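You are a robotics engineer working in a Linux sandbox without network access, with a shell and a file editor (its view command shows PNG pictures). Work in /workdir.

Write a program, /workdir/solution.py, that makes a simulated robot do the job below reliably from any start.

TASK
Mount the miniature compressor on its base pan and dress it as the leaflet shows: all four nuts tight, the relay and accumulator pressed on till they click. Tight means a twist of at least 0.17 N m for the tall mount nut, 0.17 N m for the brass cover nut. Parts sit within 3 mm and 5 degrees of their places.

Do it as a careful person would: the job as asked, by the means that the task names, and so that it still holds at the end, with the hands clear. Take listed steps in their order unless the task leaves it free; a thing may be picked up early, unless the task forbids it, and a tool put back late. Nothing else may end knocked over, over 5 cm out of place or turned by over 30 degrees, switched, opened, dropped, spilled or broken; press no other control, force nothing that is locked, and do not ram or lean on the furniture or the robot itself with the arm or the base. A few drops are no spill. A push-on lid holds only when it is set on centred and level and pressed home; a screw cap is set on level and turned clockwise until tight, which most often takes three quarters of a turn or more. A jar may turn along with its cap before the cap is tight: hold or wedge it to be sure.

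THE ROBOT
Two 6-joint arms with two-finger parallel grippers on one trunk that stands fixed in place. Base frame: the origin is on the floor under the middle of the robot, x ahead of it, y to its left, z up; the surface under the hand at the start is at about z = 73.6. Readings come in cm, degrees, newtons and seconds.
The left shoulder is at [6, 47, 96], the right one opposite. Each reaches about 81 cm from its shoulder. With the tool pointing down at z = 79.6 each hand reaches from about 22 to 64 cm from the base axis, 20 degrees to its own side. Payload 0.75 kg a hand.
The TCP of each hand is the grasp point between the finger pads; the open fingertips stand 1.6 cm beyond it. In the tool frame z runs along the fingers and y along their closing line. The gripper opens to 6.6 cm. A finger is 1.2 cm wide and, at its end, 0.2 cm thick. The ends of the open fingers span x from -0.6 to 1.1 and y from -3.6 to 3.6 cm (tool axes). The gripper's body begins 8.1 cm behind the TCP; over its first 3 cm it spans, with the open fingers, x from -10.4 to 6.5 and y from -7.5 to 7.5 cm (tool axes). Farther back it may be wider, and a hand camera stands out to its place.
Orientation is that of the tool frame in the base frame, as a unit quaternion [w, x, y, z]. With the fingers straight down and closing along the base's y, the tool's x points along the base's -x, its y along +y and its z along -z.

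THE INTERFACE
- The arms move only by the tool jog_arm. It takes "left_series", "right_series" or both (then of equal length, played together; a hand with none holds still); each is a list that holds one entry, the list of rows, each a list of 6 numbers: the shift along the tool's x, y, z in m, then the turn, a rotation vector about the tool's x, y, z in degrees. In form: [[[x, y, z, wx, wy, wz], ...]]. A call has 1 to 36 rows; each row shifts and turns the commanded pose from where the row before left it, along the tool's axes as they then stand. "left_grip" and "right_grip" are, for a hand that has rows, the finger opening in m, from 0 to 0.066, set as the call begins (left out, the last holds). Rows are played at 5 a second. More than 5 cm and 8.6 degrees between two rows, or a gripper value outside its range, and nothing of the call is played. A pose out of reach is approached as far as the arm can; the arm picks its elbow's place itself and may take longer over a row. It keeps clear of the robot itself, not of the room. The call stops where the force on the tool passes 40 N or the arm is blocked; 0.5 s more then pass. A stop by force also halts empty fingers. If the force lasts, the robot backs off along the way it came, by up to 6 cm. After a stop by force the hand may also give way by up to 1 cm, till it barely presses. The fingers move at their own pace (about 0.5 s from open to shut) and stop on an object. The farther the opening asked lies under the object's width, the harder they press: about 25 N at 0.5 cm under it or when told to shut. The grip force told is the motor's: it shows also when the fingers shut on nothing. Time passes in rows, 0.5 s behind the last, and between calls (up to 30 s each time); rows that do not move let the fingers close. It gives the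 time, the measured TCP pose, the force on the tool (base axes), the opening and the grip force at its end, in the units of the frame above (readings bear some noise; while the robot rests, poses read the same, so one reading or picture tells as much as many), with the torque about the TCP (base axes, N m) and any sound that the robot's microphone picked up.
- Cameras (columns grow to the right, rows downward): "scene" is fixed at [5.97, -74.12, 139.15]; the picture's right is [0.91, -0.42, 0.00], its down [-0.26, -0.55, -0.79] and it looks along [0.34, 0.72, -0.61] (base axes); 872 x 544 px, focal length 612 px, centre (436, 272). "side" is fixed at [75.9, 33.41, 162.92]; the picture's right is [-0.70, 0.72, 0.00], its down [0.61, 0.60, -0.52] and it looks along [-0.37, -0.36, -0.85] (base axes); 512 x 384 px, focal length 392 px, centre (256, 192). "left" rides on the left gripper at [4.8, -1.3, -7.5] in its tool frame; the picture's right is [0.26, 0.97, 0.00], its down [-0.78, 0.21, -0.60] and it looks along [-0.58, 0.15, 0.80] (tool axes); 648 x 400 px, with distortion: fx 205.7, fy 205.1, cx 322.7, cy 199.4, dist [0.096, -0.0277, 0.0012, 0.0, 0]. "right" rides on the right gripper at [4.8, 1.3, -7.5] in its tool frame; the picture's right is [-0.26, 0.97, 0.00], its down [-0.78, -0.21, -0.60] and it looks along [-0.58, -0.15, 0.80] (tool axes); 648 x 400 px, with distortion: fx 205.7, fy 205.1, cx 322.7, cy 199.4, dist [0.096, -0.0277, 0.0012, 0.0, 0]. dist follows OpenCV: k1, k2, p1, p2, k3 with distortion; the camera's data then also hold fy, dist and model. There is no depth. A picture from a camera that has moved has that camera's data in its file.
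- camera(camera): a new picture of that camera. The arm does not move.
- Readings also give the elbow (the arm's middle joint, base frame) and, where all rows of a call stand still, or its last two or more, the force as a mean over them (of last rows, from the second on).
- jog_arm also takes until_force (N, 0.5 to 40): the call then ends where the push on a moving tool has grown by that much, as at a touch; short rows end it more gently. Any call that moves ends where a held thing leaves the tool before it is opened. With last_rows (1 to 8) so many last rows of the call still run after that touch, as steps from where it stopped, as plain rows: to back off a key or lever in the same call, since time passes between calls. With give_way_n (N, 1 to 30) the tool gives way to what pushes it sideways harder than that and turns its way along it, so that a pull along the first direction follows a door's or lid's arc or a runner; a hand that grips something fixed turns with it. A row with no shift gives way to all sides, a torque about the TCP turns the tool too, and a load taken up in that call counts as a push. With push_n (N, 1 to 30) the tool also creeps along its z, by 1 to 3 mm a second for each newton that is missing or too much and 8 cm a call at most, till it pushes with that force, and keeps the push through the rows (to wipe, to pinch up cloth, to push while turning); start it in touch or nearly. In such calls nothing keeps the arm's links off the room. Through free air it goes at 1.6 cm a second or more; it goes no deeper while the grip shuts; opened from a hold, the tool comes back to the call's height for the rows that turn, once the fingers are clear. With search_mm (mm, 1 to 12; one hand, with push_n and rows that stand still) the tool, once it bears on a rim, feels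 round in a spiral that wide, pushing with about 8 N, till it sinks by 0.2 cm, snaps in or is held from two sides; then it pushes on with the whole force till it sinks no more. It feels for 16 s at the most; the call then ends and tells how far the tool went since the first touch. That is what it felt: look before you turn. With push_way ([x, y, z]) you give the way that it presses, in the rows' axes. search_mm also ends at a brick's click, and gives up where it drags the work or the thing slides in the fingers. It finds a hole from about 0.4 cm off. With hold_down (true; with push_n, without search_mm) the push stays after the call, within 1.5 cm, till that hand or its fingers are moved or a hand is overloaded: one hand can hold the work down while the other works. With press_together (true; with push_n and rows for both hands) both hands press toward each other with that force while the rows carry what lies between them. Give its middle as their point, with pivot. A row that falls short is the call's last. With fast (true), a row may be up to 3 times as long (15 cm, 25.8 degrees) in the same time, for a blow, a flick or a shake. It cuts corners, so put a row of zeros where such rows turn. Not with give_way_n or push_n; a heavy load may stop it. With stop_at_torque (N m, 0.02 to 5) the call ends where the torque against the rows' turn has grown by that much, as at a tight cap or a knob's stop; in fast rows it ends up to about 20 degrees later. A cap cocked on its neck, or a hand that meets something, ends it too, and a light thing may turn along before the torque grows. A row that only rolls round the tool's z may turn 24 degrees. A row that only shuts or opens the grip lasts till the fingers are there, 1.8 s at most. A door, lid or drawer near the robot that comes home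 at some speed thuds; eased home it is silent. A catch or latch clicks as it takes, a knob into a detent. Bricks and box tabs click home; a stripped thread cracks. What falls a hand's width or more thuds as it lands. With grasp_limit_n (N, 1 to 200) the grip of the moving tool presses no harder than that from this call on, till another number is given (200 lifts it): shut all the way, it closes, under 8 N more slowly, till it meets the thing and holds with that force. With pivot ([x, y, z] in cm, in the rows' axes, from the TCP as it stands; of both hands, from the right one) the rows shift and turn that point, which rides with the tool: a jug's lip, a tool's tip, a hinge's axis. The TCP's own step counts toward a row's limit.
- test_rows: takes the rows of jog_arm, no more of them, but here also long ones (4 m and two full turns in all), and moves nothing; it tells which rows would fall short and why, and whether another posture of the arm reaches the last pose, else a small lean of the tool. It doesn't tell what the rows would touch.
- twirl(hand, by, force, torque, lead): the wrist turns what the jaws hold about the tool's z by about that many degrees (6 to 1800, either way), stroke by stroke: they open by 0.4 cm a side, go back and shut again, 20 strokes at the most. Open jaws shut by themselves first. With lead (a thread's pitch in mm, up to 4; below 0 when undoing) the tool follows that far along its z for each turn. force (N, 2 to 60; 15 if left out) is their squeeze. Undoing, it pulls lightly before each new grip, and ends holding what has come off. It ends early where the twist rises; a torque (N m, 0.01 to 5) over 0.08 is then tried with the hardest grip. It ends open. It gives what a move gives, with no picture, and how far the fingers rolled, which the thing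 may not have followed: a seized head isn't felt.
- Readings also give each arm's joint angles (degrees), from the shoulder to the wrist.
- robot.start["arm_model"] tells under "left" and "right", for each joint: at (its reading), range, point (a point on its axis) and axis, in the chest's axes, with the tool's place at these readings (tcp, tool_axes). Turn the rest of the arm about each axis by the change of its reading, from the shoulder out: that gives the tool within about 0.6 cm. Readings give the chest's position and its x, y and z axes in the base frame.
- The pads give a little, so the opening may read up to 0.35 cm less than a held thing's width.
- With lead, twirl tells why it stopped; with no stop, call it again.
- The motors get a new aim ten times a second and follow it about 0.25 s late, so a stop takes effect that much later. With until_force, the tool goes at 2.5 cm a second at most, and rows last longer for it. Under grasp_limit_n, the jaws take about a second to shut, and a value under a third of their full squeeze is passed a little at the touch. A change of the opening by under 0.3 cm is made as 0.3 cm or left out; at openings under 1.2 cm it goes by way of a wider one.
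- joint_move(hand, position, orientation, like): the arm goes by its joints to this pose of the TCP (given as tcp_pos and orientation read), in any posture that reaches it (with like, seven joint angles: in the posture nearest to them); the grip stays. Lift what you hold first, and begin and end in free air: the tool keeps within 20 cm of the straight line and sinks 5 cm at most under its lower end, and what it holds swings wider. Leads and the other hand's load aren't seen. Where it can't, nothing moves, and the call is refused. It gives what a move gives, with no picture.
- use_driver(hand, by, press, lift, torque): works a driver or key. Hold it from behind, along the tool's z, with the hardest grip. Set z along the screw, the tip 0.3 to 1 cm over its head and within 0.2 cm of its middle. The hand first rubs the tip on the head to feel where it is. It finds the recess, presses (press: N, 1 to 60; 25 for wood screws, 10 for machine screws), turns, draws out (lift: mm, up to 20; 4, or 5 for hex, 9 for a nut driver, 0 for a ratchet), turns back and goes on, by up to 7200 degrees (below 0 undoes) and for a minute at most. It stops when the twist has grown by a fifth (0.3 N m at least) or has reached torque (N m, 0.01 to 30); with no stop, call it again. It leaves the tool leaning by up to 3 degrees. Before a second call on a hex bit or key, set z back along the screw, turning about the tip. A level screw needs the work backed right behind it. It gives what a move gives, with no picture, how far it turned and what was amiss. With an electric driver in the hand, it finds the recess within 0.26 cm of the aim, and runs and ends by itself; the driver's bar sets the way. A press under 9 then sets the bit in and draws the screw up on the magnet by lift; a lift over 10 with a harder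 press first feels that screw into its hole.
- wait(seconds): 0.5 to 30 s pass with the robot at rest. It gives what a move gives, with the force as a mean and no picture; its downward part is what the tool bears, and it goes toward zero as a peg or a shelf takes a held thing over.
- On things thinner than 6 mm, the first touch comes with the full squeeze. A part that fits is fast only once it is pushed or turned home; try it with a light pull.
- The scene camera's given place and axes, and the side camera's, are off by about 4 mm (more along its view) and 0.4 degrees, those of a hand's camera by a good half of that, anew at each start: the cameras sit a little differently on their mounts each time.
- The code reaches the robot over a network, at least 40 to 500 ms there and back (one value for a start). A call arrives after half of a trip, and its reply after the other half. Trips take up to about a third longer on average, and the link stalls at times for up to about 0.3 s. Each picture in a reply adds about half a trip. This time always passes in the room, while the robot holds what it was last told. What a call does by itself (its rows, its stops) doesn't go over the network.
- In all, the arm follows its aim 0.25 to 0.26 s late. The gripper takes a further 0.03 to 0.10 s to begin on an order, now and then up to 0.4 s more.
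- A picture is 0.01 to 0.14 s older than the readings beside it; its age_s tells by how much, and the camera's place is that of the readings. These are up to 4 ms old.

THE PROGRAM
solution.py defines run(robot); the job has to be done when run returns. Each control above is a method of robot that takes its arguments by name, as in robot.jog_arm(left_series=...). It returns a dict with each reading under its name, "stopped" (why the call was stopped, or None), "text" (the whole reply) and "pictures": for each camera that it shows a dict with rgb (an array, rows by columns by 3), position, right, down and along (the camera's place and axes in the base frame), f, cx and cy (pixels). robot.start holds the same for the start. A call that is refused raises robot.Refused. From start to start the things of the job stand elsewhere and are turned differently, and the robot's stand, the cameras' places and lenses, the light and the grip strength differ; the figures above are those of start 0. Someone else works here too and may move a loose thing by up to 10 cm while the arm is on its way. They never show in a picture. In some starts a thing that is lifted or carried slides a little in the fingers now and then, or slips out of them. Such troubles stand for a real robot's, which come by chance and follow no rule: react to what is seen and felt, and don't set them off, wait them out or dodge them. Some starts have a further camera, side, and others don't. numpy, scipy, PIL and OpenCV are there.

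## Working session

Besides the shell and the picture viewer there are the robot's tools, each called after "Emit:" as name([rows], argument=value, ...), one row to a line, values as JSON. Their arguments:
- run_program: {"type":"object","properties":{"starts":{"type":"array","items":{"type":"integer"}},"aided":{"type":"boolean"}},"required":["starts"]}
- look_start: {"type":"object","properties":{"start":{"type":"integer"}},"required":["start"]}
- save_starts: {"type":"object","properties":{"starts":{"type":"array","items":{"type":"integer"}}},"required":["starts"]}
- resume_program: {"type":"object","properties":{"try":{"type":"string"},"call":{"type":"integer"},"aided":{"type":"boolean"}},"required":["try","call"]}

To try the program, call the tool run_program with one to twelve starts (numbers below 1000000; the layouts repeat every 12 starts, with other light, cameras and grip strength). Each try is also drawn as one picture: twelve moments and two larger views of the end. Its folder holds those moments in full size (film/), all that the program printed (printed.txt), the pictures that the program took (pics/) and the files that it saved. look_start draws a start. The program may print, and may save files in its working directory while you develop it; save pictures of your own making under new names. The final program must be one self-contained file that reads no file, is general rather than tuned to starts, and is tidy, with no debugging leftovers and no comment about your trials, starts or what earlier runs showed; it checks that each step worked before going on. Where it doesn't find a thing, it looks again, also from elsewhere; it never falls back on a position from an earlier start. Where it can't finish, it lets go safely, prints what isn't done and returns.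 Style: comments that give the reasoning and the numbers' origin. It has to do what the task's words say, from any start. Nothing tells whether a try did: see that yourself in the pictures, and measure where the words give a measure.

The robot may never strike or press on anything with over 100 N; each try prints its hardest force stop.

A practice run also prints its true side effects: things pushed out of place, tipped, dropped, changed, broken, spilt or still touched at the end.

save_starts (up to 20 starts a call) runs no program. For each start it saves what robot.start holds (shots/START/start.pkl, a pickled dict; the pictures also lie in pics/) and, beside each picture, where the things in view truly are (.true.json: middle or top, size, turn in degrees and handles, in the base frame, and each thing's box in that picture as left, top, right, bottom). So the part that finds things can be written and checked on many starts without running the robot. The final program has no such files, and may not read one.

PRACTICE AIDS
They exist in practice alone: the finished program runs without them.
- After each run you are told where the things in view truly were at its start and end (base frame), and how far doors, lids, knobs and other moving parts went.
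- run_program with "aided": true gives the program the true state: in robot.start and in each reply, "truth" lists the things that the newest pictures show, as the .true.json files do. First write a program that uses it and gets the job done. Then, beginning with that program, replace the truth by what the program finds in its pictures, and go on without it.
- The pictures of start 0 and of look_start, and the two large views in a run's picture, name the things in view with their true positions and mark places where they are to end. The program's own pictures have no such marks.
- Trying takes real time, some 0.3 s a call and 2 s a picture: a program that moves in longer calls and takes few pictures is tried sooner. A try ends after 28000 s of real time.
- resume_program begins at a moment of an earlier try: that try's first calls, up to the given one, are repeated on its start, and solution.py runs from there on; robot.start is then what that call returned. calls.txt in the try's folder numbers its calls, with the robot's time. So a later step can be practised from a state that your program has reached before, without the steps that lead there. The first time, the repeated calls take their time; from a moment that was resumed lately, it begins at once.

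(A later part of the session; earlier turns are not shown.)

```bash
cd /workdir && cat src/40* src/50*
```

```text
# ---------------------------------------------------------------------------------------------
# Pictures from the hand cameras, and the arms' calibration from them.
# ---------------------------------------------------------------------------------------------

class View:
    def __init__(self, arm, picture, told):
        self.arm, self.told, self.opening = arm, told, arm.opening
        self.rgb = np.ascontiguousarray(picture["rgb"], np.uint8)
        self.focal = np.array([picture["f"], picture.get("fy", picture["f"])], float)
        # The given centre counts from the picture's corner, array indices from a pixel's middle.
        self.centre = np.array([picture["cx"], picture["cy"]], float) - 0.5
        self.dist = np.array(picture.get("dist", np.zeros(5)), float)
        self.locate()

    def locate(self):
        """Place the camera by the arm's present calibration."""
        self.q = self.arm.chain.solve(self.told @ inverse(self.arm.mount))
        self.tool = self.arm.tool_at(self.q)
        self.camera = self.arm.camera_at(self.q)
        self.eye = self.camera[:3, 3]

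    def project(self, points):
        """Pixels of points; those behind the camera or far outside its field get -1000."""
        c = (np.asarray(points, float) - self.eye) @ self.camera[:3, :3]
        depth = np.maximum(c[..., 2], 1e-3)
        x, y = c[..., 0] / depth, c[..., 1] / depth
        r2 = x * x + y * y
        k1, k2, p1, p2, k3 = self.dist
        radial = 1 + r2 * (k1 + r2 * (k2 + r2 * k3))
        uv = np.stack([x * radial + 2 * p1 * x * y + p2 * (r2 + 2 * x * x),
                       y * radial + 2 * p2 * x * y + p1 * (r2 + 2 * y * y)], axis=-1) * self.focal + self.centre
        return np.where((r2 < 3.2)[..., None], uv, -1000.0)

    def colours(self, uv):
        """The picture's colours at a two-dimensional array of pixels."""
        return cv2.remap(self.rgb, uv.astype(np.float32), None, cv2.INTER_LINEAR,
                         borderMode=cv2.BORDER_REPLICATE).astype(np.float32)

    def slopes(self, pixels):
        """Pixels as x / z and y / z in the camera's frame."""
        K = np.array([[self.focal[0], 0, self.centre[0]], [0, self.focal[1], self.centre[1]], [0, 0, 1]])
        return cv2.undistortPointsIter(np.asarray(pixels, float).reshape(-1, 1, 2), K, self.dist,
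                                       None, None, (3, 30, 1e-8)).reshape(-1, 2)

    def free_mask(self, margin=4):
        """The pixels that the hand's own fingers leave free."""
        mask = np.ones(self.rgb.shape[:2], np.uint8)
        share = np.linspace(0, 1, 25)[:, None, None, None]
        for finger in gripper(self.opening)[:2]:
            corners = apply(self.tool, finger.corners)
            uv = self.project((share * corners[:, None] + (1 - share) * corners).reshape(-1, 3))
            cv2.fillConvexPoly(mask, cv2.convexHull(uv[uv[:, 0] > -999].round().astype(np.int32)), 0)
        return cv2.erode(mask, np.ones((2 * margin + 1,) * 2, np.uint8), borderValue=0)


class Features:
    """The small SIFT features of a view, and their matches with those of other views."""

    def __init__(self, view):
        # The square root brings out the pattern of the dim floor.
        grey = np.sqrt(255.0 * cv2.cvtColor(view.rgb, cv2.COLOR_RGB2GRAY)).astype(np.uint8)
        sift = cv2.SIFT_create(contrastThreshold=0.008, enable_precise_upscale=True)
        keys = [key for key in sift.detect(grey, view.free_mask(6)) if key.size < 10]
        keys, descriptors = sift.compute(grey, sorted(keys, key=lambda key: -key.response)[:800])
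        if len(keys) < 2:
            keys, descriptors = [cv2.KeyPoint(0, 0, 1)] * 2, np.ones((2, 128), np.float32)
        self.view = view
        self.slopes = view.slopes([key.pt for key in keys])
        self.descriptors = np.sqrt(descriptors / descriptors.sum(1, keepdims=True))
        self.alike = {}

    def rays(self, which):
        return unit(np.column_stack([self.slopes[which], np.ones(len(which))])) @ self.view.camera[:3, :3].T

    def matches(self, other, clearness, gate):
        """Rows (ratio, own number, other number) of mutual best matches whose runner-up is
        clearly worse and whose rays pass each other within gate degrees."""
        if other not in self.alike:
            likeness = self.descriptors @ other.descriptors.T
            best = likeness.argmax(1)
            own = np.flatnonzero(likeness.argmax(0)[best] == np.arange(len(best)))
            gaps = np.sqrt(np.maximum(2 + 2 * np.partition(-likeness[own], 1, axis=1)[:, :2], 1e-9))
            self.alike[other] = gaps[:, 0] / gaps[:, 1], own, best[own]
        ratio, own, theirs = self.alike[other]
        planes = unit(np.cross(other.view.eye - self.view.eye, self.rays(own)))
        keep = (ratio < clearness) & (np.abs((planes * other.rays(theirs)).sum(1)) < math.radians(gate))
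        return zip(ratio[keep], own[keep], theirs[keep])


def feature_tracks(features, clearness, gate):
    """For each spot of the room, {view number: feature number}. The clearest matches are joined
    first, and none that would put a spot twice into one view."""
    links = sorted((ratio, i, a, j, b) for i, j in itertools.combinations(range(len(features)), 2)
                   for ratio, a, b in features[i].matches(features[j], clearness, gate))
    track_of = {}
    for _, i, a, j, b in links:
        one, two = track_of.setdefault((i, a), {i: a}), track_of.setdefault((j, b), {j: b})
        if one.keys().isdisjoint(two):
            one.update(two)
            track_of.update(dict.fromkeys(two.items(), one))
    return list({id(track): track for track in track_of.values() if len(track) >= 3}.values())


def camera_derivatives(arms, views):
    """How each camera shifts and turns (radians, own axes) with each error of the arms."""
    size, step = len(ERROR_SPREAD), 1e-3
    derivatives = np.zeros((len(views), 6, size * len(arms)))
    for n, arm in enumerate(arms):
        errors = arm.errors
        for k in range(size):
            arm.set_errors(errors + step * np.eye(size)[k])
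            for i, view in enumerate(views):
                if view.arm is arm:
                    T = arm.camera_at(view.q)
                    derivatives[i, :3, n * size + k] = (T[:3, 3] - view.eye) / step
                    derivatives[i, 3:, n * size + k] = np.radians(rotvec(inverse(view.camera) @ T)) / step
        arm.set_errors(errors)
    return derivatives


def calibrate(arms, features, gate):
    """Bundle adjustment: find the arms' errors with which all views agree on where the spots of
    the room are. The cameras are off by less than gate degrees beforehand. Returns the
    well-fixed spots."""
    views = [f.view for f in features]
    tracks = feature_tracks(features, 0.75 if gate > 2 else 0.9, gate)
    if len(tracks) < 30:
        raise Trouble("too little detail in the pictures to calibrate the arms")
    spot = np.array([n for n, track in enumerate(tracks) for _ in track])
    seen_in = np.array([i for track in tracks for i in track])
    slopes = np.array([features[i].slopes[k] for track in tracks for i, k in track.items()])
    firsts = np.flatnonzero(np.diff(spot, prepend=-1))
    prior = 1 / np.tile(ERROR_SPREAD, len(arms)) ** 2
    focal, noise = views[0].focal[0], 0.4

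    def per_spot(values):
        return np.add.reduceat(values, firsts)

    spots = None
    for round_number in range(14 if gate > 2 else 6):
        for view in views:
            view.locate()
        cameras = np.array([view.camera for view in views])[seen_in]
        R, eyes = cameras[:, :3, :3], cameras[:, :3, 3]
        rays = unit(np.einsum("nij,nj->ni", R, np.column_stack([slopes, np.ones(len(slopes))])))
        if round_number in (0, 3, 6):
            # Intersect the rays; a faint pull to 50 cm keeps nearly parallel ones in front.
            across = np.eye(3) - rays[:, :, None] * rays[:, None, :]
            pull = 2e-5 * gate ** 2 * 0.3 ** round_number
            spots = np.linalg.solve(per_spot(across + pull * np.eye(3)),
                                    per_spot(across @ eyes[..., None] + pull * (eyes + 50 * rays)[..., None]))[..., 0]
            derivatives = camera_derivatives(arms, views)[seen_in]
        c = np.einsum("ni,nij->nj", spots[spot] - eyes, R)
        depth = np.maximum(c[:, 2:], 3)
        misses = (c[:, :2] / depth - slopes) * focal
        miss = np.linalg.norm(misses, axis=1)
        weight = (c[:, 2] > 3) / noise / np.sqrt(1 + (miss / max(noise, 3 * gate * 0.6 ** round_number)) ** 2)
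        J = np.zeros((len(c), 2, 3))
        J[:, 0, 0] = J[:, 1, 1] = 1
        J[:, :, 2] = -c[:, :2] / depth
        J *= (weight * focal / depth[:, 0])[:, None, None]
        by_spot = J @ R.transpose(0, 2, 1)
        by_error = np.concatenate([-by_spot, np.cross(J, c[:, None, :])], axis=2) @ derivatives
        misses = (misses * weight[:, None])[..., None]
        # The spots are eliminated (Schur complement), which leaves a small system in the errors.
        spread = np.linalg.inv(per_spot(by_spot.transpose(0, 2, 1) @ by_spot) + 1e-3 * np.eye(3))
        coupling = per_spot(by_error.transpose(0, 2, 1) @ by_spot)
        spot_slope = per_spot(by_spot.transpose(0, 2, 1) @ misses)
        reduced = coupling @ spread
        A = by_error.reshape(-1, len(prior))
        errors = np.concatenate([arm.errors for arm in arms])
        change = -np.linalg.solve(A.T @ A + np.diag(prior) - np.tensordot(reduced, coupling, ([0, 2], [0, 2])),
                                  A.T @ misses.ravel() + prior * errors - (reduced @ spot_slope).sum(0)[:, 0])
        spots -= (spread @ (spot_slope + (change @ coupling)[..., None]))[..., 0]
        for arm, own in zip(arms, np.split(errors + change, len(arms))):
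            arm.set_errors(own)
    for view in views:
        view.locate()
    fixed = (np.maximum.reduceat(miss, firsts) < 1.2) & (np.trace(spread, axis1=1, axis2=2) < 0.25)
    log("calibration", gate, len(tracks), fixed.sum(), np.median(miss), np.bincount(seen_in[miss < 1]))
    return spots[fixed]


# ---------------------------------------------------------------------------------------------
# The kit's things as edge models. Their sizes were measured in calibrated close-up pictures.
# ---------------------------------------------------------------------------------------------

class Shape:
    """A thing in its own frame: points on its edges, the round flanks whose outline depends on
    the viewer, and the convex solids that it fills. A blunt edge shows only where it is part of the
    outline, so it carries the normals of the faces on its two sides."""

    def __init__(self, spacing):
        self.spacing = spacing
        self.points, self.ways, self.flanks = np.zeros((0, 3)), np.zeros((0, 3)), np.zeros((0, 5))
        self.sides, self.solids, self.skin = np.zeros((0, 2, 3)), [], np.zeros((0, 3))

    def shares(self, length, least=1):
        count = max(least, round(length / self.spacing))
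        return (np.arange(count)[:, None] + 0.5) / count

    def add_edge(self, points, ways):
        self.points = np.vstack([self.points, points])
        self.ways = np.vstack([self.ways, np.broadcast_to(unit(ways), np.shape(points))])
        self.sides = np.vstack([self.sides, np.zeros((len(points), 2, 3))])
        return self

    def line(self, a, b):
        way = np.subtract(b, a)
        return self.add_edge(a + way * self.shares(norm(way)), way)

    def frame(self, xs, ys, z):
        for x in xs:
            self.line((x, ys[0], z), (x, ys[1], z))
        for y in ys:
            self.line((xs[0], y, z), (xs[1], y, z))
        return self

    def circle(self, radius, z, centre=(0, 0)):
        points = ring(radius, z, len(self.shares(2 * math.pi * radius, 10)), centre)
        return self.add_edge(points, np.cross(UP, points - [*centre, z]))

    def turned(self, profile, centre=(0, 0), rims=(0, -1), blunt=()):
        """A convex body of revolution from (radius, z) pairs; rims are those that are sharp edges."""
        for i in (*rims, *blunt):
            new = slice(len(self.points), None)
            self.circle(*profile[i], centre)
            for side, (wider, higher) in enumerate(np.diff(profile[i - 1:i + 2], axis=0) if i in blunt else []):
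                self.sides[new, side] = higher * np.cross(self.ways[new], UP) - wider * UP
        for (r0, z0), (r1, z1) in zip(profile, profile[1:]):
            self.flanks = np.vstack([self.flanks] + [[*centre, z0 + t * (z1 - z0), r0 + t * (r1 - r0),
                                                      (r1 - r0) / (z1 - z0)] for t in self.shares(z1 - z0)[:, 0]])
            for t in np.linspace(0, 1, 2 + int((z1 - z0) / 1.2)):
                radius = r0 + t * (r1 - r0)
                self.skin = np.vstack([self.skin, ring(radius, z0 + t * (z1 - z0), 4 + int(8 * radius), centre)])
        self.solids.append(Solid(np.vstack([ring(r, z, 16, centre) for r, z in profile])))
        return self

    def block(self, xs, ys, zs, turn=0.0):
        """A box that hides and obstructs, without edges of its own."""
        R = rot_z(turn).T
        self.solids.append(Solid(slab(xs, ys, zs) @ R))
        top = slab(*[np.linspace(a, b, 2 + int((b - a) / 0.9)) for a, b in (xs, ys)], zs[1:])
        self.skin = np.vstack([self.skin, top @ R])
        return self

    def edges(self, eye):
        """Points on the edges and outlines as seen from eye, and the edges' directions there."""
        x, y, z, radius, slope = self.flanks.T
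        cosine = (radius + slope * (eye[2] - z)) / np.maximum(np.hypot(eye[0] - x, eye[1] - y), 1e-6)
        shown = np.abs(cosine) < 1
        outlining = np.einsum("nij,nj->ni", self.sides, eye - self.points).prod(1) <= 0
        points, ways = [self.points[outlining]], [self.ways[outlining]]
        for side in (-1, 1):
            a = np.arctan2(eye[1] - y, eye[0] - x) + side * np.arccos(np.clip(cosine, -1, 1))
            points.append(np.column_stack([x + radius * np.cos(a), y + radius * np.sin(a), z])[shown])
            ways.append(unit(np.column_stack([slope * np.cos(a), slope * np.sin(a), np.ones(len(a))]))[shown])
        return np.vstack(points), np.vstack(ways)


class Kind:
    """A kind of loose part. All are round; the frame is at the middle, with z toward the top.
    holds are the part's poses in the tool frame for the ways to grip it: across its girth at
    grip_height, with the tool leaning by steps of 10 degrees. A small part that lies against
    something may also be taken by its two ends, or nearer its lower end."""

    def __init__(self, name, radius, height, grip_height, shape, rubber=False):
        self.name, self.radius, self.height, self.shape = name, radius, height, shape
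        self.rubber = rubber
        self.middle, self.foot = np.zeros(3), -height / 2 * UP
        self.span = max(radius, 0.4 * height)    # its radius on the board, however it rests
        self.standoff = 4.0                      # how far the fingers back off to be clear of it
        self.weight = 0.0                        # N, as far as it shows in the force readings
        # The rubber parts are the same either way up.
        self.flips, most_lean = ((0, 180), 90) if rubber else ((0,), 180)
        self.holds = [pose(rot_y(180 + lean), PAD) @ pose(None, -grip_height * UP) for lean in range(-most_lean, most_lean, 10)]
        if height < 3:
            self.holds += [pose(R(side), PAD) @ pose(None, rise * UP) for R, rise in ((rot_x, 0), (rot_y, 0.3)) for side in (-90, 90)]
        self.spins = [pose(rot_z(spin) @ rot_x(flip)) for spin in range(0, 360, 15) for flip in self.flips]

    def width(self, hold):
        return self.height if abs(hold[1, 2]) > 0.7 else 2 * self.radius


MOUNT = Kind("rubber mount", 1.5, 1.8, 0.2, Shape(0.3).turned([(1.49, -0.9), (1.49, 0.9)])
             .circle(0.44, -0.9).circle(0.44, 0.9), rubber=True)
BUSH = Kind("red bush", 1.15, 1.6, 0.25, Shape(0.25).turned([(1.13, -0.78), (1.13, 0.78)])
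            .circle(0.43, -0.78).circle(0.43, 0.78), rubber=True)
TALL_NUT = Kind("tall nut", 1.25, 2.6, 0.8, Shape(0.25).turned([(0.8, -1.3), (0.8, -0.2)])
                .turned([(1.21, -0.2), (1.21, 1.28)]).circle(0.31, -1.3).circle(0.31, 1.3))
BRASS_NUT = Kind("brass nut", 1.2, 1.6, 0.35, Shape(0.25).turned([(0.7, -0.8), (0.7, -0.38)])
                 .turned([(1.18, -0.38), (1.18, 0.78)]).circle(0.26, -0.8).circle(0.26, 0.8))
PROTECTOR = Kind("protector", 0.85, 2.0, 0.45, Shape(0.2).turned([(0.78, -1.0), (0.78, -0.62)], rims=[0])
                 .turned([(0.85, -0.62), (0.85, 0.9), (0.78, 1.0)]))
RELAY = Kind("relay", 1.05, 2.1, 0.3, Shape(0.25).turned([(1.05, -1.05), (1.05, 0.93), (0.95, 1.05)], rims=[0, 1, 2])
             .circle(0.55, -1.05))
COVER = Kind("cover", 2.9, 3.0, 0.3, Shape(0.45).turned([(2.9, -1.5), (2.9, 1.3), (2.7, 1.5)], rims=[0, 1])
             .circle(0.33, 1.5))
# The accumulator's lower end is the one with the collar and the thicker tube.
ACCUMULATOR = Kind("accumulator", 1.6, 8.2, 0.5, Shape(0.15).turned([(0.42, -4.1), (0.42, -3.1)], rims=[0])
                   .turned([(0.72, -3.1), (0.72, -2.85)], rims=[0])
                   .turned([(0.62, -2.85), (1.57, -2.1), (1.57, 2.15), (0.45, 3.0)], rims=[], blunt=[1, 2])
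                   .turned([(0.35, 3.0), (0.35, 4.1)]))

# The board's frame is at the middle of its top, x away from the robot. The pan's is at the
# middle of its underside, the compressor's under its axis, both with x as the leaflet has them.
BOARD_HALF, BOARD_THICKNESS = np.array([14.5, 36.0]), 0.9
HOLDER = np.array([-10.55, -18.5])
BOARD = Shape(1.5).frame((-14.5, 14.5), (-36, 36), 0).frame((-14.5, 14.5), (-36, 36), -BOARD_THICKNESS)
BOARD.turned([(1.3, 0), (1.3, 1.4)], HOLDER).solids.append(Solid(slab((-14.5, 14.5), (-36, 36), (-BOARD_THICKNESS, -0.25))))
BOARD.skin = np.vstack([BOARD.skin, Shape(0.5).frame((-14.5, 14.5), (-36, 36), 0).points])

PAN_HALF, PAN_FLOOR, PAN_RIM = np.array([9.5, 12.0]), 1.2, 1.8
STUD_CIRCLE = np.array([-1.0, -1.5, 0.0])
FEET = ring(7.2, 0, 3)
STUD_TOP = 5.7


def pan_shape():
    shape = Shape(0.8).frame((-9.5, 9.5), (-12, 12), PAN_RIM).frame((-9.2, 9.2), (-11.7, 11.7), PAN_RIM)
    shape.solids.append(Solid(slab((-9.5, 9.5), (-12, 12), (0, PAN_FLOOR))))
    for turn, (x, y) in zip((0, 90, 180, 270), [PAN_HALF, PAN_HALF[::-1]] * 2):
        shape.block((x - 0.3, x), (-y, y), (PAN_FLOOR, PAN_RIM), turn)
    shape.block((-9, 9), (8.9, 11.5), (PAN_FLOOR, 5.0))    # the coil
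    shape.spacing = 0.3
    for stud in (STUD_CIRCLE + FEET)[:, :2]:
        shape.turned([(0.38, PAN_FLOOR), (0.38, 4.75)], stud, rims=[])
        shape.turned([(0.3, 4.75), (0.3, STUD_TOP)], stud, rims=[1])
    return shape


BODY_RADIUS, BODY_TOP, FOOT_THICKNESS, CENTRE_STUD_TOP = 2.9, 7.8, 0.2, 11.6
POST, POCKET, SOCKET = (0, 1.5), (0, -1.5), (-5.1, 0)
POST_TOP, POCKET_TOP, SOCKET_TOP = 8.5, 8.4, 3.3


def compressor_shape():
    shape = Shape(0.5).turned([(2.8, 0.3), (2.87, BODY_TOP)], rims=[1])
    for turn, foot in zip((0, 120, 240), FEET[:, :2]):
        shape.turned([(1.4, 0), (1.4, FOOT_THICKNESS)], foot, rims=[1]).circle(0.47, FOOT_THICKNESS, foot)
        shape.block((2.5, 6.4), (-1.2, 1.2), (0, FOOT_THICKNESS + 0.1), turn)
    shape.block((2.8, 4.2), (-0.5, 0.5), (4.5, 7.6), -45)    # the red-capped tube
    shape.spacing = 0.25
    shape.turned([(0.27, BODY_TOP), (0.27, CENTRE_STUD_TOP)], rims=[1])
    shape.turned([(0.5, BODY_TOP), (0.5, POST_TOP)], POST, rims=[1])
    shape.turned([(1.13, BODY_TOP), (1.13, POCKET_TOP)], POCKET, rims=[1]).circle(0.86, POCKET_TOP, POCKET)
    return shape.turned([(0.8, 2.0), (0.8, SOCKET_TOP)], SOCKET, rims=[1]).circle(0.45, SOCKET_TOP, SOCKET)


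PAN = pan_shape()
# What of the compressor looks the same from all sides.
CORE = Shape(0.5).turned([(2.8, 0.3), (2.87, BODY_TOP)], rims=[1]).turned([(0.27, BODY_TOP), (0.27, CENTRE_STUD_TOP)], rims=[1])
# Unlike the others, it matters how the compressor is turned about its axis in the hand.
COMPRESSOR = Kind("compressor", BODY_RADIUS, CENTRE_STUD_TOP, 5.5, compressor_shape())
COMPRESSOR.holds = [hold @ spin for hold in COMPRESSOR.holds if hold[2, 2] < -0.4 for spin in COMPRESSOR.spins
                    if distances(gripper(FULLY_OPEN), apply(hold @ spin, COMPRESSOR.shape.skin)).min() > 0.35]
COMPRESSOR.spins, COMPRESSOR.middle, COMPRESSOR.foot = [np.eye(4)], 5 * UP, np.zeros(3)
COMPRESSOR.span, COMPRESSOR.standoff, COMPRESSOR.weight = 7.7, 9.0, 6.0
# A nut that is to be screwed on is held on the tool's axis.
for nut in (TALL_NUT, BRASS_NUT):
    min(nut.holds, key=lambda hold: hold[2, 2])[0, 3] = 0.0
# A stud or a piece of the rim, by which the pan is drawn along.
HANDLE = Kind("base pan", 0.5, 3.0, 0.0, None)


class Thing:
    def __init__(self, shape, T, kind=None):
        self.shape, self.T, self.kind = shape, T, kind
        self.parent = None    # what it is mounted on
        self.stopovers = []   # the poses at which it has been set down

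    @property
    def at(self):
        return self.T[:3, 3]

    @property
    def axis(self):
        return self.T[:3, 2]
```

```bash
cd /workdir && cat src/55* src/60*
```

```text
# ---------------------------------------------------------------------------------------------
# Fitting edge models to pictures.
# ---------------------------------------------------------------------------------------------

# How far off a fit may begin: for a thing that lies flat on the board, and for any other.
SLIDING, LOOSE = [0.5, 0.5, 0.03, 0.05, 0.05, 2], [0.4, 0.4, 0.25, 8, 8, 12]
# The least support of a fit that is believed. A wrong pose seldom gets more from near.
BELIEVED = 0.33


def hidden(points, eye, solids, margin):
    """Which points lie behind one of the solids, grown by margin, as seen from eye."""
    faces, firsts = stacked(solids)
    outside = points @ faces[:, :3].T + (faces[:, 3] - margin)
    rate = faces[:, :3] @ eye + (faces[:, 3] - margin) - outside
    crossing = -outside / np.where(rate == 0, 1e-9, rate)
    enter = np.maximum.reduceat(np.where(rate < 0, crossing, 0), firsts, axis=1)
    leave = np.minimum.reduceat(np.where(rate >= 0, crossing, 1), firsts, axis=1)
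    return (np.maximum(enter, 0) < np.minimum(leave, 1)).any(1)


class Sight:
    """A view of one place in the room, with the solids that may stand in the way."""

    def __init__(self, view, centre, radius, others):
        self.view = view
        self.screens = [finger.at(view.tool) for finger in gripper(view.opening)[:2]]
        for other in others:
            start, end = apply(inverse(other.T), [centre, view.eye])
            way = end - start
            for solid in other.shape.solids:
                share = min(1.0, max(0.0, (solid.middle - start) @ way / (way @ way)))
                if norm(start + share * way - solid.middle) < solid.radius + radius * (1 - share):
                    self.screens.append(solid.at(other.T))

    def shows(self, points):
        uv = self.view.project(points)
        shown = ((uv > 4) & (uv < np.array(self.view.rgb.shape[1::-1]) - 5)).all(1)
        shown[shown] = ~hidden(points[shown], self.view.eye, self.screens, 0.06)
        return shown


class Outline:
    """The edges of a shape at pose T that show in a sight."""

    def __init__(self, sight, shape, T):
        self.view = sight.view
        eye = apply(inverse(T), self.view.eye)
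        points, ways = shape.edges(eye)
        shown = sight.shows(apply(T, points))
        shown[shown] = ~hidden(points[shown], eye, shape.solids, -0.01)
        self.own_points, self.own_ways, self.count = points[shown], ways[shown], int(shown.sum())
        self.move(T)

    def move(self, T):
        self.points = apply(T, self.own_points)
        rays = self.points - self.view.eye
        self.normals = unit(np.cross(self.own_ways @ T[:3, :3].T, rays))
        projected = self.view.project(self.points[:, None] + 0.01 * np.eye(4, 3))
        self.uv = projected[:, 3]
        self.uv_slopes = (projected[:, :3] - projected[:, 3:]) / 0.01
        # A pixel's size at each point, and that much of a step across the edge, in the picture.
        self.pixel = np.linalg.norm(rays, axis=1) / self.view.focal[0]
        self.across = np.einsum("ni,nij->nj", self.normals * self.pixel[:, None], self.uv_slopes)

    def contrast(self, shifts, tolerance):
        """For each shift of the shape, how much more edge runs along its outline than across it."""
        across = (self.across * np.maximum(0.8, tolerance / self.pixel)[:, None])[:, None].astype(np.float32)
        along = across[..., ::-1] * np.float32([1, -1])
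        uv = (self.uv[:, None] + shifts @ self.uv_slopes).astype(np.float32)
        step, slant = (cv2.transform((self.view.colours(uv + way) - self.view.colours(uv - way)) ** 2, np.ones((1, 3)))
                       for way in (across, along))
        return self.weights @ (step / (step + 6 * slant + 12 * np.sqrt(step) + 100) - 0.2)

    @property
    def weights(self):
        """Points that fall on the same pixels share their say."""
        return 1 / np.exp(-spatial.distance.cdist(self.uv, self.uv, "sqeuclidean") / 4).sum(1)

    def nearest_edges(self, reach):
        """For each point, how far along its normal the likeliest edge of the picture lies (cm),
        and how clear it is and true in direction (0 to 1)."""
        near = np.clip(reach / self.pixel, 1.2, 12)[:, None]
        offsets = np.arange(-int(3 * near.max()) - 4, int(3 * near.max()) + 5) / 2
        uv = self.uv[:, None] + offsets[:, None] * self.across[:, None]
        along = self.across[:, None, ::-1] * [0.9, -0.9]
        one, two = self.view.colours(uv - along), self.view.colours(uv + along)
        slope = np.linalg.norm(ndimage.gaussian_filter1d(one + two, 1.3, axis=1, order=1, mode="nearest"), axis=2)
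        slant = np.linalg.norm(cv2.blur(one - two, (3, 1)), axis=2)[:, 1:-1] / 1.8
        before, here, after = slope[:, :-2], slope[:, 1:-1], slope[:, 2:]
        clearness = ((here >= before) & (here > after)) * here ** 2 / (here ** 2 + 6 * slant ** 2 + 3 * here + 12)
        best = np.arange(self.count), (clearness * np.exp(-0.5 * (offsets[1:-1] / near) ** 2)).argmax(1)
        peak = (after - before)[best] / np.maximum(2 * (2 * here - before - after)[best], 1e-6)
        return (offsets[best[1] + 1] + np.clip(peak, -1, 1) / 2) * self.pixel, clearness[best]


class Fit:
    """A shape's pose in some sights. support is the share of its shown edges that the pictures
    have, gain how many edge points that is above what a wrong pose collects."""

    def __init__(self, shape, T, sights):
        self.shape, self.T, self.sights = shape, T, sights
        self.support, self.gain, self.count = 0.0, -math.inf, 0

    def outlines(self):
        outlines = [Outline(sight, self.shape, self.T) for sight in self.sights]
        return [outline for outline in outlines if outline.count >= 5]

    def search(self, reach, step, axes=np.eye(3)):
        """Try a grid of shifts, up to reach along each of the axes (columns)."""
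        counts = [round(r / step) for r in reach]
        shifts = np.array(slab(*[range(-n, n + 1) for n in counts])) * step @ axes.T
        gains = sum((outline.contrast(shifts, 0.7 * step) for outline in self.outlines()), np.zeros(len(shifts)))
        best = (gains - 1e-3 * np.linalg.norm(shifts, axis=1)).argmax()
        self.T, self.gain = shifted(self.T, shifts[best]), gains[best]
        return self

    def refine(self, spread, reach=0.25, axes=np.eye(3)):
        """Robust least squares on the distances to the pictures' edges. spread is how far the
        pose may be off beforehand: three shifts along and three turns about the axes."""
        scale = np.kron(np.eye(2), axes) * np.concatenate([spread[:3], np.radians(spread[3:])])
        moved = np.zeros(6)
        for number in range(6):
            if number in (0, 3):
                outlines = self.outlines()
                if not outlines:
                    self.support, self.gain, self.count = 0.0, -math.inf, 0
                    return self
            near = reach * 0.6 ** number
            rows = []
            for outline in outlines:
                outline.move(self.T)
                # The camera's place is known to about 0.3 mm, however many points a view has.
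                noise = np.hypot(0.5 * outline.pixel, 0.015 * math.sqrt(outline.count))
                rows.append(np.column_stack([outline.normals, np.cross(outline.points - self.T[:3, 3], outline.normals),
                                             *outline.nearest_edges(near), outline.pixel, noise]))
            rows = np.vstack(rows)
            J, (gap, clearness, pixel, noise) = rows[:, :6] @ scale, rows[:, 6:].T
            change = np.zeros(6)
            for _ in range(4):
                agreement = clearness / (1 + ((gap - J @ change) / np.maximum(0.7 * near, 0.02 + 0.6 * pixel)) ** 2)
                weighted = J.T * (agreement / noise ** 2)
                change = np.linalg.solve(weighted @ J + np.eye(6), weighted @ gap - moved)
            moved += change
            step = scale @ change
            self.T = pose(rot(np.degrees(step[3:])) @ self.T[:3, :3], self.T[:3, 3] + step[:3])
        weights = np.concatenate([outline.weights for outline in outlines])
        self.support, self.gain, self.count = np.average(agreement, weights=weights), weights @ (agreement - 0.25), len(weights)
        return self


# ---------------------------------------------------------------------------------------------
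# What is known of the room, and where a hand has space in it.
# ---------------------------------------------------------------------------------------------

# The front of the beam on which the arms stand, as test_rows shows it, with 1 cm to spare.
BEAM = np.array(slab([18.7], np.arange(-54, 54.1, 1.2), (75, 78, 81, 84.5)) + slab([16], np.arange(-54, 54.1, 2), [84.5]))


class Room:
    def __init__(self):
        self.board, self.pan, self.parts = None, None, []
        self.clutter = np.zeros((0, 3))    # points on the leaflet and on whatever else stands around
        self.workplace = None              # the pose at which the pan is to be worked on
        self.lane = np.zeros((0, 3))       # points over which the compressor is to be slid
        self.barred = []                   # tool poses on the way to which a hand has met something

    @property
    def holder(self):
        """Points round the post that is fixed to the board."""
        return apply(self.board.T, ring(1.3, 0, 8, HOLDER))

    def things(self, without=()):
        return [thing for thing in (self.board, self.pan, *self.parts) if thing and thing not in without]

    def loose(self, kind=None):
        return [part for part in self.parts if not part.parent and kind in (None, part.kind)]

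    def move(self, thing, T):
        """Note a thing's new pose, and with it that of all that is mounted on it."""
        for part in self.parts:
            if part.parent is thing:
                self.move(part, T @ inverse(thing.T) @ part.T)
        thing.T = T

    def leeway(self, points, workplace, margin=3.0):
        """How far points lie outside the pan's way to a workplace, with 1 cm to spare for its
        swerving and a margin round the workplace, where the unit would be in the gripper's way."""
        gaps = []
        for share in np.linspace(0, 1, 9):
            own = apply(inverse(between(self.pan.T, workplace, share)), points)[..., :2]
            gaps.append(np.linalg.norm(np.maximum(np.abs(own) - PAN_HALF, 0), axis=-1) - (margin if share == 1 else 1))
        return np.min(gaps, axis=0)

    def obstructs(self, kind, T, workplace):
        """Whether a part at T would be in the pan's way."""
        return self.leeway(apply(T, kind.shape.skin), workplace, 1.2 if kind is COMPRESSOR else 3).min() < 0

    def over_pan(self, points):
        return (np.abs(apply(inverse(self.pan.T), points)[..., :2]) < PAN_HALF).all(-1)

    def ground(self, points):
        """The height under these points of the pan's floor, the board or the table."""
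        own = apply(inverse(self.board.T), points)
        above = -BOARD_THICKNESS * (np.abs(own[..., :2]) > BOARD_HALF).any(-1)
        return np.asarray(points)[..., 2] - own[..., 2] + np.where(self.over_pan(points), PAN_FLOOR, above)

    def taken(self, point, margin):
        """Whether a known thing fills the place."""
        return (np.linalg.norm((self.clutter - point)[:, :2], axis=1).min(initial=9) < 1.2
                or any((solid.faces @ [*apply(inverse(thing.T), point), 1]).max() < margin
                       for thing in self.things() for solid in thing.shape.solids))

    def sights(self, views, thing, centre=None, radius=None):
        centre = thing.at if centre is None else centre
        radius = radius or np.linalg.norm(thing.shape.skin, axis=1).max()
        return [Sight(view, centre, radius, self.things([thing])) for view in views]


class Space:
    """The free space for a hand, as the room stands now."""

    def __init__(self, room, without=()):
        self.room = room
        self.points = np.vstack([BEAM, room.clutter] + [apply(thing.T, thing.shape.skin) for thing in room.things(without)])

    def clearance(self, T, opening, load=()):
        """The least distance from everything of the hand and of further solids in the tool frame."""
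        solids, own = [*gripper(opening), *load], apply(inverse(T), self.points)
        corners = apply(T, np.vstack([solid.corners for solid in solids]))
        firsts = np.cumsum([0] + [len(solid.corners) for solid in solids])
        heights = corners[:, 2] - self.room.ground(corners)
        # Plain things such as cloth give no spots, so over the rest of the table the hand's body keeps 4 cm higher.
        body = slice(firsts[2], firsts[6])
        places = apply(inverse(self.room.board.T), corners[body])[:, :2]
        beyond = np.minimum((np.abs(places) - BOARD_HALF).max(1) - 2, places[:, 0] + BOARD_HALF[0] + 4)
        heights[body] -= np.clip(1.5 * beyond, 0, 4)
        gaps = np.minimum(distances(solids, own[(np.abs(own - [-2, 0, -6]) < [16, 13, 20]).all(1)]),
                          np.minimum.reduceat(heights, firsts[:-1]))
        gaps[2:6] -= 0.3    # the body is known less well than the fingers
        return gaps.min()


def strain(arm, T):
    """How awkward a tool pose is for an arm: 0 well inside the joints' ranges, infinite out of reach."""
    true, q = arm.chain.solve(inverse(arm.base) @ T), arm.joints_for(T)
    true[4] = q[4]    # the robot plans its rows by the readings, so the wrist has to be bent in these
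    if (true < JOINT_LOW).any() or (true > JOINT_HIGH).any():
        return math.inf
    slack = np.minimum(q - JOINT_LOW, JOINT_HIGH - q)
    return float((np.clip(1 - slack / 20, 0, 1) ** 2).sum()) + 0.3 * (q[5] / 170) ** 2 + (q[3] / 120) ** 2


def opening_for(kind, hold, slack=1.4):
    return min(FULLY_OPEN, kind.width(hold) + slack)


def backed_off(tool, distance):
    """The tool drawn back along its fingers and a little upward."""
    return shifted(tool, distance * unit(UP - 2 * tool[:3, 2]))


class Stance:
    """A pose of a part, with the best tool pose and its cost for each arm and each hold. The
    tool must also reach the pose that is rise cm higher, and have room to back off. passing tells
    that the part may not stay here."""

    def __init__(self, kind, T, space, arms, rise=2.0, most_lean=56, slack=1.4, extra_cost=lambda arm, tool: 0,
                 passing=False):
        if len(kind.spins) > 1 and abs(T[2, 2]) < 0.99:
            level = unit(np.cross(UP, T[:3, 2]))
            T = pose(np.column_stack([np.cross(level, T[:3, 2]), level, T[:3, 2]]), T[:3, 3])
        self.kind, self.T, self.space, self.arms, self.passing = kind, T, space, arms, passing
        self.rise, self.most_lean, self.slack, self.extra_cost = rise, most_lean, slack, extra_cost

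    def best_tool(self, arm, hold, leniency=0.0):
        """(cost, tool pose) for one way of holding the part. A part that is already in the hand
        is never held quite as planned, so the tool may then lean by leniency degrees more, and use
        up the few millimetres of reach and of clearance that a plan keeps in reserve."""
        if len(self.kind.spins) > 1 and abs(hold[1, 2]) < 0.7:
            hold = hold @ pose(rot_z(heading(hold[1]) - 90))
        options = []
        for tool in self.T @ np.array(self.kind.spins) @ inverse(hold):
            lean = math.degrees(math.acos(max(-1.0, min(1.0, -tool[2, 2]))))
            # The fingers close nearly level, or one of them would meet the ground first.
            if lean <= self.most_lean + leniency and abs(tool[2, 1]) < 0.45:
                cost = strain(arm, tool)
                if cost < math.inf:
                    reserve = 0 if leniency else 0.8 * tool[:3, 2] * [1, 1, 0]
                    cost = max(strain(arm, shifted(tool, rise * UP + reserve)) for rise in (0, self.rise)) + self.extra_cost(arm, tool)
                    cost += 0.6 * arm.overreach(tool) if self.kind is COMPRESSOR else 0
                    cost += 5 * sum(norm((tool - T)[:3, 3]) < self.kind.standoff + 2 and norm(rotvec(inverse(T) @ tool)) < 15
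                                    for T in self.space.room.barred)
                    options.append((cost + (lean / 50) ** 2 + 2 * abs(tool[2, 1]), tool))
        best, opening = (math.inf, None), opening_for(self.kind, hold, self.slack)
        for cost, tool in sorted(options, key=lambda option: option[0]):
            if cost >= best[0]:
                break
            gap = self.space.clearance(tool, opening, gripper(min(opening, self.kind.width(hold)))[:2])
            cost += 8 * max(0.0, 0.4 - gap) if gap > (-0.2 if leniency else 0.05) else math.inf
            away = (backed_off(tool, 0.5 * self.kind.standoff), backed_off(tool, self.kind.standoff), shifted(tool, 2 * UP))
            if cost < best[0] and all(self.space.clearance(T, opening) > min(gap, 0.3) - 0.2 for T in away):
                best = cost, tool
        return best

    def costs(self):
        return np.array([[self.best_tool(arm, hold)[0] for hold in self.kind.holds] for arm in self.arms])


def cheapest_route(start, goals, stops):
    """The first leg (arm, hold, stance) of the cheapest way from start to one of the goals,
    setting the part down and taking it anew at any of the stops. None if there is none."""
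    def leg(a, b):
        costs = a.costs + b.costs
        arm, hold = np.unravel_index(costs.argmin(), costs.shape)
        return 1.5 + costs.min(), (a.arms[arm], a.kind.holds[hold], b)

    to_go = dict.fromkeys(goals, 0.0)
    for _ in range(3):
        for stop in stops:
            if stop not in goals:
                to_go[stop] = min((leg(stop, other)[0] + rest for other, rest in to_go.items()), default=math.inf)
    cost, first = min(((leg(start, other)[0] + rest, leg(start, other)[1]) for other, rest in to_go.items()),
                      key=lambda option: option[0], default=(math.inf, None))
    return first if cost < math.inf else None
```

```bash
cd /workdir && cat src/65*
```

```text
# ---------------------------------------------------------------------------------------------
# Finding the kit in calibrated views.
# ---------------------------------------------------------------------------------------------

def plane_grid(T, half_x, half_y, step):
    """Points in the xy plane of T, as an array with x along its rows and y along its columns."""
    x, y = np.meshgrid(np.arange(-half_x, half_x + step / 2, step), np.arange(-half_y, half_y + step / 2, step))
    return apply(T, np.dstack([x, y, 0 * x]))


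def seen_colours(view, points):
    """The colours that a view has at a grid of points; NaN where it does not show them."""
    uv = view.project(points).astype(np.float32)
    shown = cv2.remap(view.free_mask(), uv, None, cv2.INTER_NEAREST)
    return np.where(shown[..., None], view.colours(uv), np.float32("nan"))


def middle_layer(layers):
    """The median over the layers that are not NaN."""
    layers = np.sort(layers, axis=0)
    return np.take_along_axis(layers, (~np.isnan(layers)).sum(0, keepdims=True) // 2, axis=0)[0]


def find_rectangles(views, T, half_area, half, yaws):
    """Poses, in the xy plane of T, of the six rectangles that stand out most in the same way on all
    their sides. The median of all views laid on that plane is a picture from straight above."""
    step = 0.4
    points = plane_grid(T, *half_area, step)
    picture = np.log(middle_layer([seen_colours(view, points) for view in views]) + 10)
    picture -= 0.7 * picture.mean(2, keepdims=True)    # shadows change brightness more than hue
    size, sides = picture.shape[1::-1], np.round(np.divide(half, step)).astype(int)
    found = []
    for yaw in yaws:
        turn = cv2.getRotationMatrix2D((size[0] / 2, size[1] / 2), yaw, 1)
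        turned = cv2.warpAffine(picture, turn, size, borderValue=[math.nan] * 3)
        steps = []
        for axis, along in ((1, 0), (0, 1)):
            slope = cv2.GaussianBlur(np.nan_to_num(np.gradient(turned, axis=axis)), (0, 0), 1)
            slope /= np.linalg.norm(slope, axis=2, keepdims=True) + 0.03
            slope = ndimage.uniform_filter1d(slope, 2 * sides[axis], axis=along, mode="constant")
            steps += [side * np.roll(slope, side * sides[along], axis) for side in (-1, 1)]
        agreeing = (np.array(steps) * unit(sum(steps))).sum(3)
        score = agreeing.mean(0) + agreeing.min(0)
        for row, column in np.argwhere((score == ndimage.maximum_filter(score, 15)) & (score > 0.6 * score.max())):
            middle = cv2.invertAffineTransform(turn) @ [column, row, 1] * step - half_area
            found.append((score[row, column], T @ pose(rot_z(yaw), [*middle, 0])))
    best = []
    for _, T in sorted(found, key=lambda option: -option[0]):
        if len(best) < 6 and all(norm((T - other)[:3, 3]) > 2.5 or angle(T[:3, 0], other[:3, 0]) > 7 for other in best):
            best.append(T)
    return best


def best_thing(fits, name):
    fit = max(fits, key=lambda fit: fit.support)
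    log(name, fit.T[:3, 3], heading(fit.T[:3, 0]), fit.support)
    if fit.support < BELIEVED:
        raise Trouble("the %s was not found" % name)
    return Thing(fit.shape, fit.T)


def find_board(views, spots):
    """The kit board. Most spots at table height lie on the kit, about 1.3 cm above the board."""
    heights = spots[(spots[:, 2] > 55) & (spots[:, 2] < 90), 2]
    height = heights[(np.abs(heights - heights[:, None]) < 1.5).sum(0).argmax()] - 1.3
    sights, spread = [Sight(view, None, None, []) for view in views], [1, 1, 1, 0.3, 0.3, 2]
    rectangles = find_rectangles(views, pose(None, [52, 0, height]), (44, 66), BOARD_HALF, np.arange(-36, 37, 1.5))
    return best_thing((Fit(BOARD, shifted(T, rise * UP), sights).search((1.2, 1.2, 0), 0.3).refine(spread, 0.5).refine(spread, 0.25)
                       for T in rectangles for rise in (-1.2, -0.3, 0.6)), "kit board")


def find_pan(room, views):
    """The base pan, by the nearly square patch of bright floor that its coil leaves free."""
    sights = [Sight(view, None, None, []) for view in views]
    rectangles = find_rectangles(views, room.board.T @ pose(None, PAN_RIM * UP), (28, 40), (9.2, 10), range(-90, 90, 3))
    return best_thing((Fit(PAN, T @ pose(rot_z(yaw)) @ pose(None, [0, 1.5, -PAN_RIM]), sights).search((1.2, 1.2, 0), 0.3)
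                       .refine(SLIDING, 0.4).refine(SLIDING, 0.2) for T in rectangles for yaw in (0, 90, 180, 270)), "base pan")


def find_blobs(room, views):
    """(place, tint) of whatever differs from its surroundings on all sides, on and round the
    board, the clearest first. A tint is brightness, redness and blueness against the board's."""
    step, layers = 0.3, []
    points = plane_grid(room.board.T, *(BOARD_HALF + 15), step)[:, 30:]    # the table ends 5 cm before the board
    bare = np.abs(room.ground(points) - points[..., 2]) < 0.1
    points[..., 2] = ndimage.gaussian_filter(room.ground(points), 3) + 1.1
    for view in views:
        layer = np.log(seen_colours(view, points) + 8)
        sample = layer[bare & ~np.isnan(layer[..., 0])]
        if len(sample) > 1500:
            layers.append(layer - np.percentile(sample, 60, axis=0).astype(np.float32))
    red, green, blue = cv2.split(cv2.GaussianBlur(np.nan_to_num(middle_layer(layers)), (0, 0), 0.7))
    tints = np.dstack([(red + green + blue) / 3, red - green, blue - green])
    middles = cv2.medianBlur(tints, 5)
    found = []
    for radii in (range(3, 8), range(6, 14)):
        contrast = np.min([np.max([np.linalg.norm((np.roll(tints, np.round(r * way[:2]).astype(int), (0, 1)) - middles)
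                                                  * np.float32([1, 2.5, 2.5]), axis=2) for r in radii], axis=0)
                           for way in ring(1, 0, 12)], axis=0)
        contrast = cv2.GaussianBlur(contrast, (0, 0), radii[0] / 2)
        peaks = np.argwhere((contrast == ndimage.maximum_filter(contrast, 7)) & (contrast > 0.04))
        found += [(contrast[i, j], points[i, j], middles[i, j]) for i, j in peaks]
    blobs = []
    for _, place, tint in sorted(found, key=lambda blob: -blob[0]):
        if all(norm(place - other) > 1.2 for other, _ in blobs):
            blobs.append((place, tint))
    return blobs


# For each kind: how many the kit has, its usual tint, and how far the tint strays with the light.
KIT = {COMPRESSOR: (1, (-1.3, 0.03, 0.04), (1.1, 0.35, 0.2)),
       BUSH: (3, (-0.7, 0.71, -0.09), (0.6, 0.3, 0.2)),
       RELAY: (1, (-0.5, -0.35, 0.57), (0.6, 0.3, 0.25)),
       ACCUMULATOR: (1, (-1.2, -0.05, 0.11), (0.8, 0.12, 0.12)),
       MOUNT: (3, (-1.3, -0.04, 0.11), (0.8, 0.12, 0.12)),
       COVER: (1, (-0.6, -0.05, 0.09), (0.9, 0.1, 0.14)),
       BRASS_NUT: (1, (-0.35, 0.08, -0.5), (0.8, 0.2, 0.4)),
       TALL_NUT: (3, (-0.4, -0.05, 0.03), (0.8, 0.1, 0.16)),
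       PROTECTOR: (1, (-0.1, -0.01, 0.0), (0.6, 0.08, 0.12))}
# These are alike in size and tint, so that from afar one may be taken for another.
PALE_KINDS = (BRASS_NUT, TALL_NUT, PROTECTOR)


def rests(room, kind, place, reach, yaw_step):
    """The ways in which a part may rest near a place: on an end, on its side, or tipped over the
    board's edge."""
    board, poses, flips = room.board.T, [], (0,) if kind.rubber else (0, 180)
    around = room.ground(place + ring(reach + 0.3, 0))
    levels = [around.mean()] if np.ptp(around) < 0.4 else [around.min(), around.max()]
    if kind is BUSH and place[2] > around.max() + 2.5:
        levels.append(place[2] + kind.foot[2])
    for level in levels:
        under = pose(board[:3, :3], [*place[:2], level])
        poses += [under @ pose(rot_x(flip), -kind.foot) for flip in flips]
        poses += [under @ pose(rot_z(yaw) @ rot_y(90), kind.radius * UP) for yaw in range(0, 360, yaw_step)]
    own = apply(inverse(board), place)
    for axis in np.flatnonzero(np.abs(np.abs(own[:2]) - BOARD_HALF - kind.radius / 2) < kind.radius / 2 + reach):
        tilt = math.asin(BOARD_THICKNESS / (1.45 * kind.radius))
        R = board[:3, :3] @ rot(np.cross(UP, np.eye(3)[axis]) * math.copysign(math.degrees(tilt), own[axis]))
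        rise = kind.radius * math.sin(tilt) - kind.foot[2] * math.cos(tilt) - BOARD_THICKNESS - own[2]
        poses += [pose(R @ rot_x(flip), place + rise * UP) for flip in flips]
    return poses


def fit_part(room, kind, place, reach, sights):
    """The best fit of a part, however it rests, within reach of a place."""
    def refined(fits):
        fits = sorted(fits, key=lambda fit: -fit.gain)[:4]
        return max((fit.refine(LOOSE, 0.2) for fit in fits), key=lambda fit: fit.gain)

    best = refined(Fit(kind.shape, T, sights).search((reach, reach, 0), max(0.18, reach / 6))
                   for T in rests(room, kind, place, reach, 24))
    if not kind.rubber:
        best = refined(Fit(kind.shape, best.T @ pose(rot_x(flip)), sights).search((0.1, 0.1, 0.6), 0.1, best.T[:3, :3])
                       for flip in (0, 180))
    return best.refine(LOOSE, 0.15)


def tell_ends_apart(fit):
    """The protector's ends hardly differ in outline, but its metal base is 15 % bluer than its body.
    Standing, it is upright unless that shows at its top."""
    def blueness(z):
        points, colours = apply(fit.T, ring(PROTECTOR.radius, z, 24)), []
        for sight in fit.sights:
            facing = (unit(points - points.mean(0)) * unit(sight.view.eye - points)).sum(1) > 0.4
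            colours += list(sight.view.colours(sight.view.project(points)[None])[0, facing & sight.shows(points)])
        return np.median([math.log((blue + 8) / (red + 8)) for red, _, blue in colours]) if len(colours) > 4 else math.nan

    if fit.T[2, 2] < -0.5:
        fit.T = fit.T @ pose(rot_x(180))
    if blueness(0.8) - blueness(0) > 0.07:
        fit.T = fit.T @ pose(rot_x(180))


def fit_compressor(core):
    """How the compressor is turned: the feet tell it but for thirds of a turn, the socket which."""
    fit = max((Fit(COMPRESSOR.shape, core.T @ pose(rot_z(yaw)), core.sights[:5]).search((0, 0, 0), 0.4)
               for yaw in range(0, 360, 5)), key=lambda fit: fit.gain)
    return max((Fit(COMPRESSOR.shape, fit.T @ pose(rot_z(yaw)), core.sights).refine([0.3, 0.3, 0.3, 2, 2, 4], 0.3)
                for yaw in (0, 120, 240)), key=lambda fit: fit.gain)


def nearest_sights(room, kind, place, views, part=None):
    """The nearest views that would show a part at a place."""
    sights = room.sights(sorted(views, key=lambda view: norm(view.eye - place))[:13], part, place, 2 * kind.radius + 2)
    return [sight for sight in sights if sight.shows(place + ring(kind.radius, 0.5, 6)).sum() >= 4][:6]


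def recognise(room, kind, place, views):
    """The best fit of a kind of part near a blob. A quick search comes first and rules most
    blobs out."""
    sights = nearest_sights(room, kind, place, views)
    reach, shape = 1.3 * kind.radius, CORE if kind is COMPRESSOR else kind.shape
    poses = [T for T in rests(room, kind, place, reach, 72) if T[2, 2] > (0.8 if kind.radius > 2 else -0.5)]
    fit = max((Fit(shape, T, sights[:3]).search((reach, reach, 0), max(0.28, reach / 8)) for T in poses),
              key=lambda fit: fit.gain)
    fit = Fit(shape, fit.T, sights).refine(LOOSE, 0.35)
    if fit.support < 0.22:
        return fit
    return fit_compressor(fit) if kind is COMPRESSOR else fit_part(room, kind, fit.T[:3, 3], 0.7, sights)


def find_parts(room, views, doubted=(), refuted=()):
    """Add to the room the parts of the kit that it lacks. A clear fit is taken at once. Next come the
    doubted parts, which these views merely fail to show where they last were, and last the faint
    fits at places that a closer look has not yet refuted."""
    def lacking(kind):
        return KIT[kind][0] - sum(part.kind is kind for part in room.parts)

    def add(part, margin):
        if lacking(part.kind) and not room.taken(apply(part.T, part.kind.middle), margin):
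            room.parts.append(part)
            log("found", part.kind.name, apply(inverse(room.board.T), part.at), angle(part.axis, UP), "doubted" if part in doubted else (round(fit.gain), round(float(fit.support), 2), len(fit.sights), len(faint)))

    blobs = find_blobs(room, views)
    # A bush that is moved off its stud may stay on the compressor's foot, too high to make a blob.
    blobs += [(apply(part.T, 0.6 * foot + UP), np.array(KIT[BUSH][1]))
              for part in room.parts if part.kind is COMPRESSOR and part.parent for foot in FEET]
    for kinds in [[kind] for kind in KIT if kind not in PALE_KINDS] + [PALE_KINDS]:
        faint = []
        for kind, (place, tint) in itertools.product(kinds, blobs):
            if lacking(kind) and (np.abs(tint - KIT[kind][1]) < KIT[kind][2]).all() and not room.taken(place, 0.2):
                fit = recognise(room, kind, place, views)
                if fit.support > 0.5 and fit.gain > 20 and len(fit.sights) >= 4:
                    add(Thing(kind.shape, fit.T, kind), 0.4)
                elif len(fit.sights) >= 2 and fit.support > (0.15 if refuted else 0.25):
                    faint.append((fit.gain / math.sqrt(fit.count), fit, kind))
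        for part in doubted:
            if part.kind in kinds:
                add(part, 0)
        for _, fit, kind in sorted(faint, key=lambda option: -option[0]):
            if all(norm(fit.T[:3, 3] - place) > 1.5 for place in refuted):
                add(Thing(kind.shape, fit.T, kind), 0.4)


def find_clutter(room, spots):
    """Points on what stands round the board: clusters of spots, and the whole sheet of the
    leaflet, taken as the plane that holds the most spots behind the board."""
    own = apply(inverse(room.board.T), spots)
    own = own[(own[:, 2] > 0.5) & (np.abs(own) < [70, 80, 45]).all(1) & (np.abs(own[:, :2]) > BOARD_HALF + [5, 8]).any(1)
              & (own[:, 0] > -BOARD_HALF[0])]
    points = [own[spatial.cKDTree(own).query(own, 3)[0][:, 2] < 3]]
    behind, sheet = own[(own[:, 0] > BOARD_HALF[0]) & (np.abs(own[:, 1]) < BOARD_HALF[1])], []
    for a, b, c in np.random.default_rng(0).choice(behind, (200, 3)) if len(behind) else []:
        normal = unit(np.cross(b - a, c - a))
        near = behind[np.abs((behind - a) @ normal) < 0.5]
        if abs(normal[0]) > 0.5 and len(near) > len(sheet):
            sheet = near
    if len(sheet) >= 12:
        normal = np.linalg.svd(sheet - sheet.mean(0), full_matrices=False)[2][2]
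        level = unit(np.cross(UP, normal))
        frame = pose(np.column_stack([level, np.cross(normal, level), normal]), sheet.mean(0))
        low, high = np.percentile(apply(inverse(frame), sheet), [1, 99], axis=0)
        # The print ends up to 4 cm short of the sheet's edges.
        points.append(plane_grid(frame @ pose(None, (low + high) / 2), *((high - low)[:2] / 2 + 4), 1.5).reshape(-1, 3))
        log("leaflet", len(sheet), len(behind), len(points[0]), normal, points[1].min(0), points[1].max(0))
    return apply(room.board.T, np.vstack(points))
```

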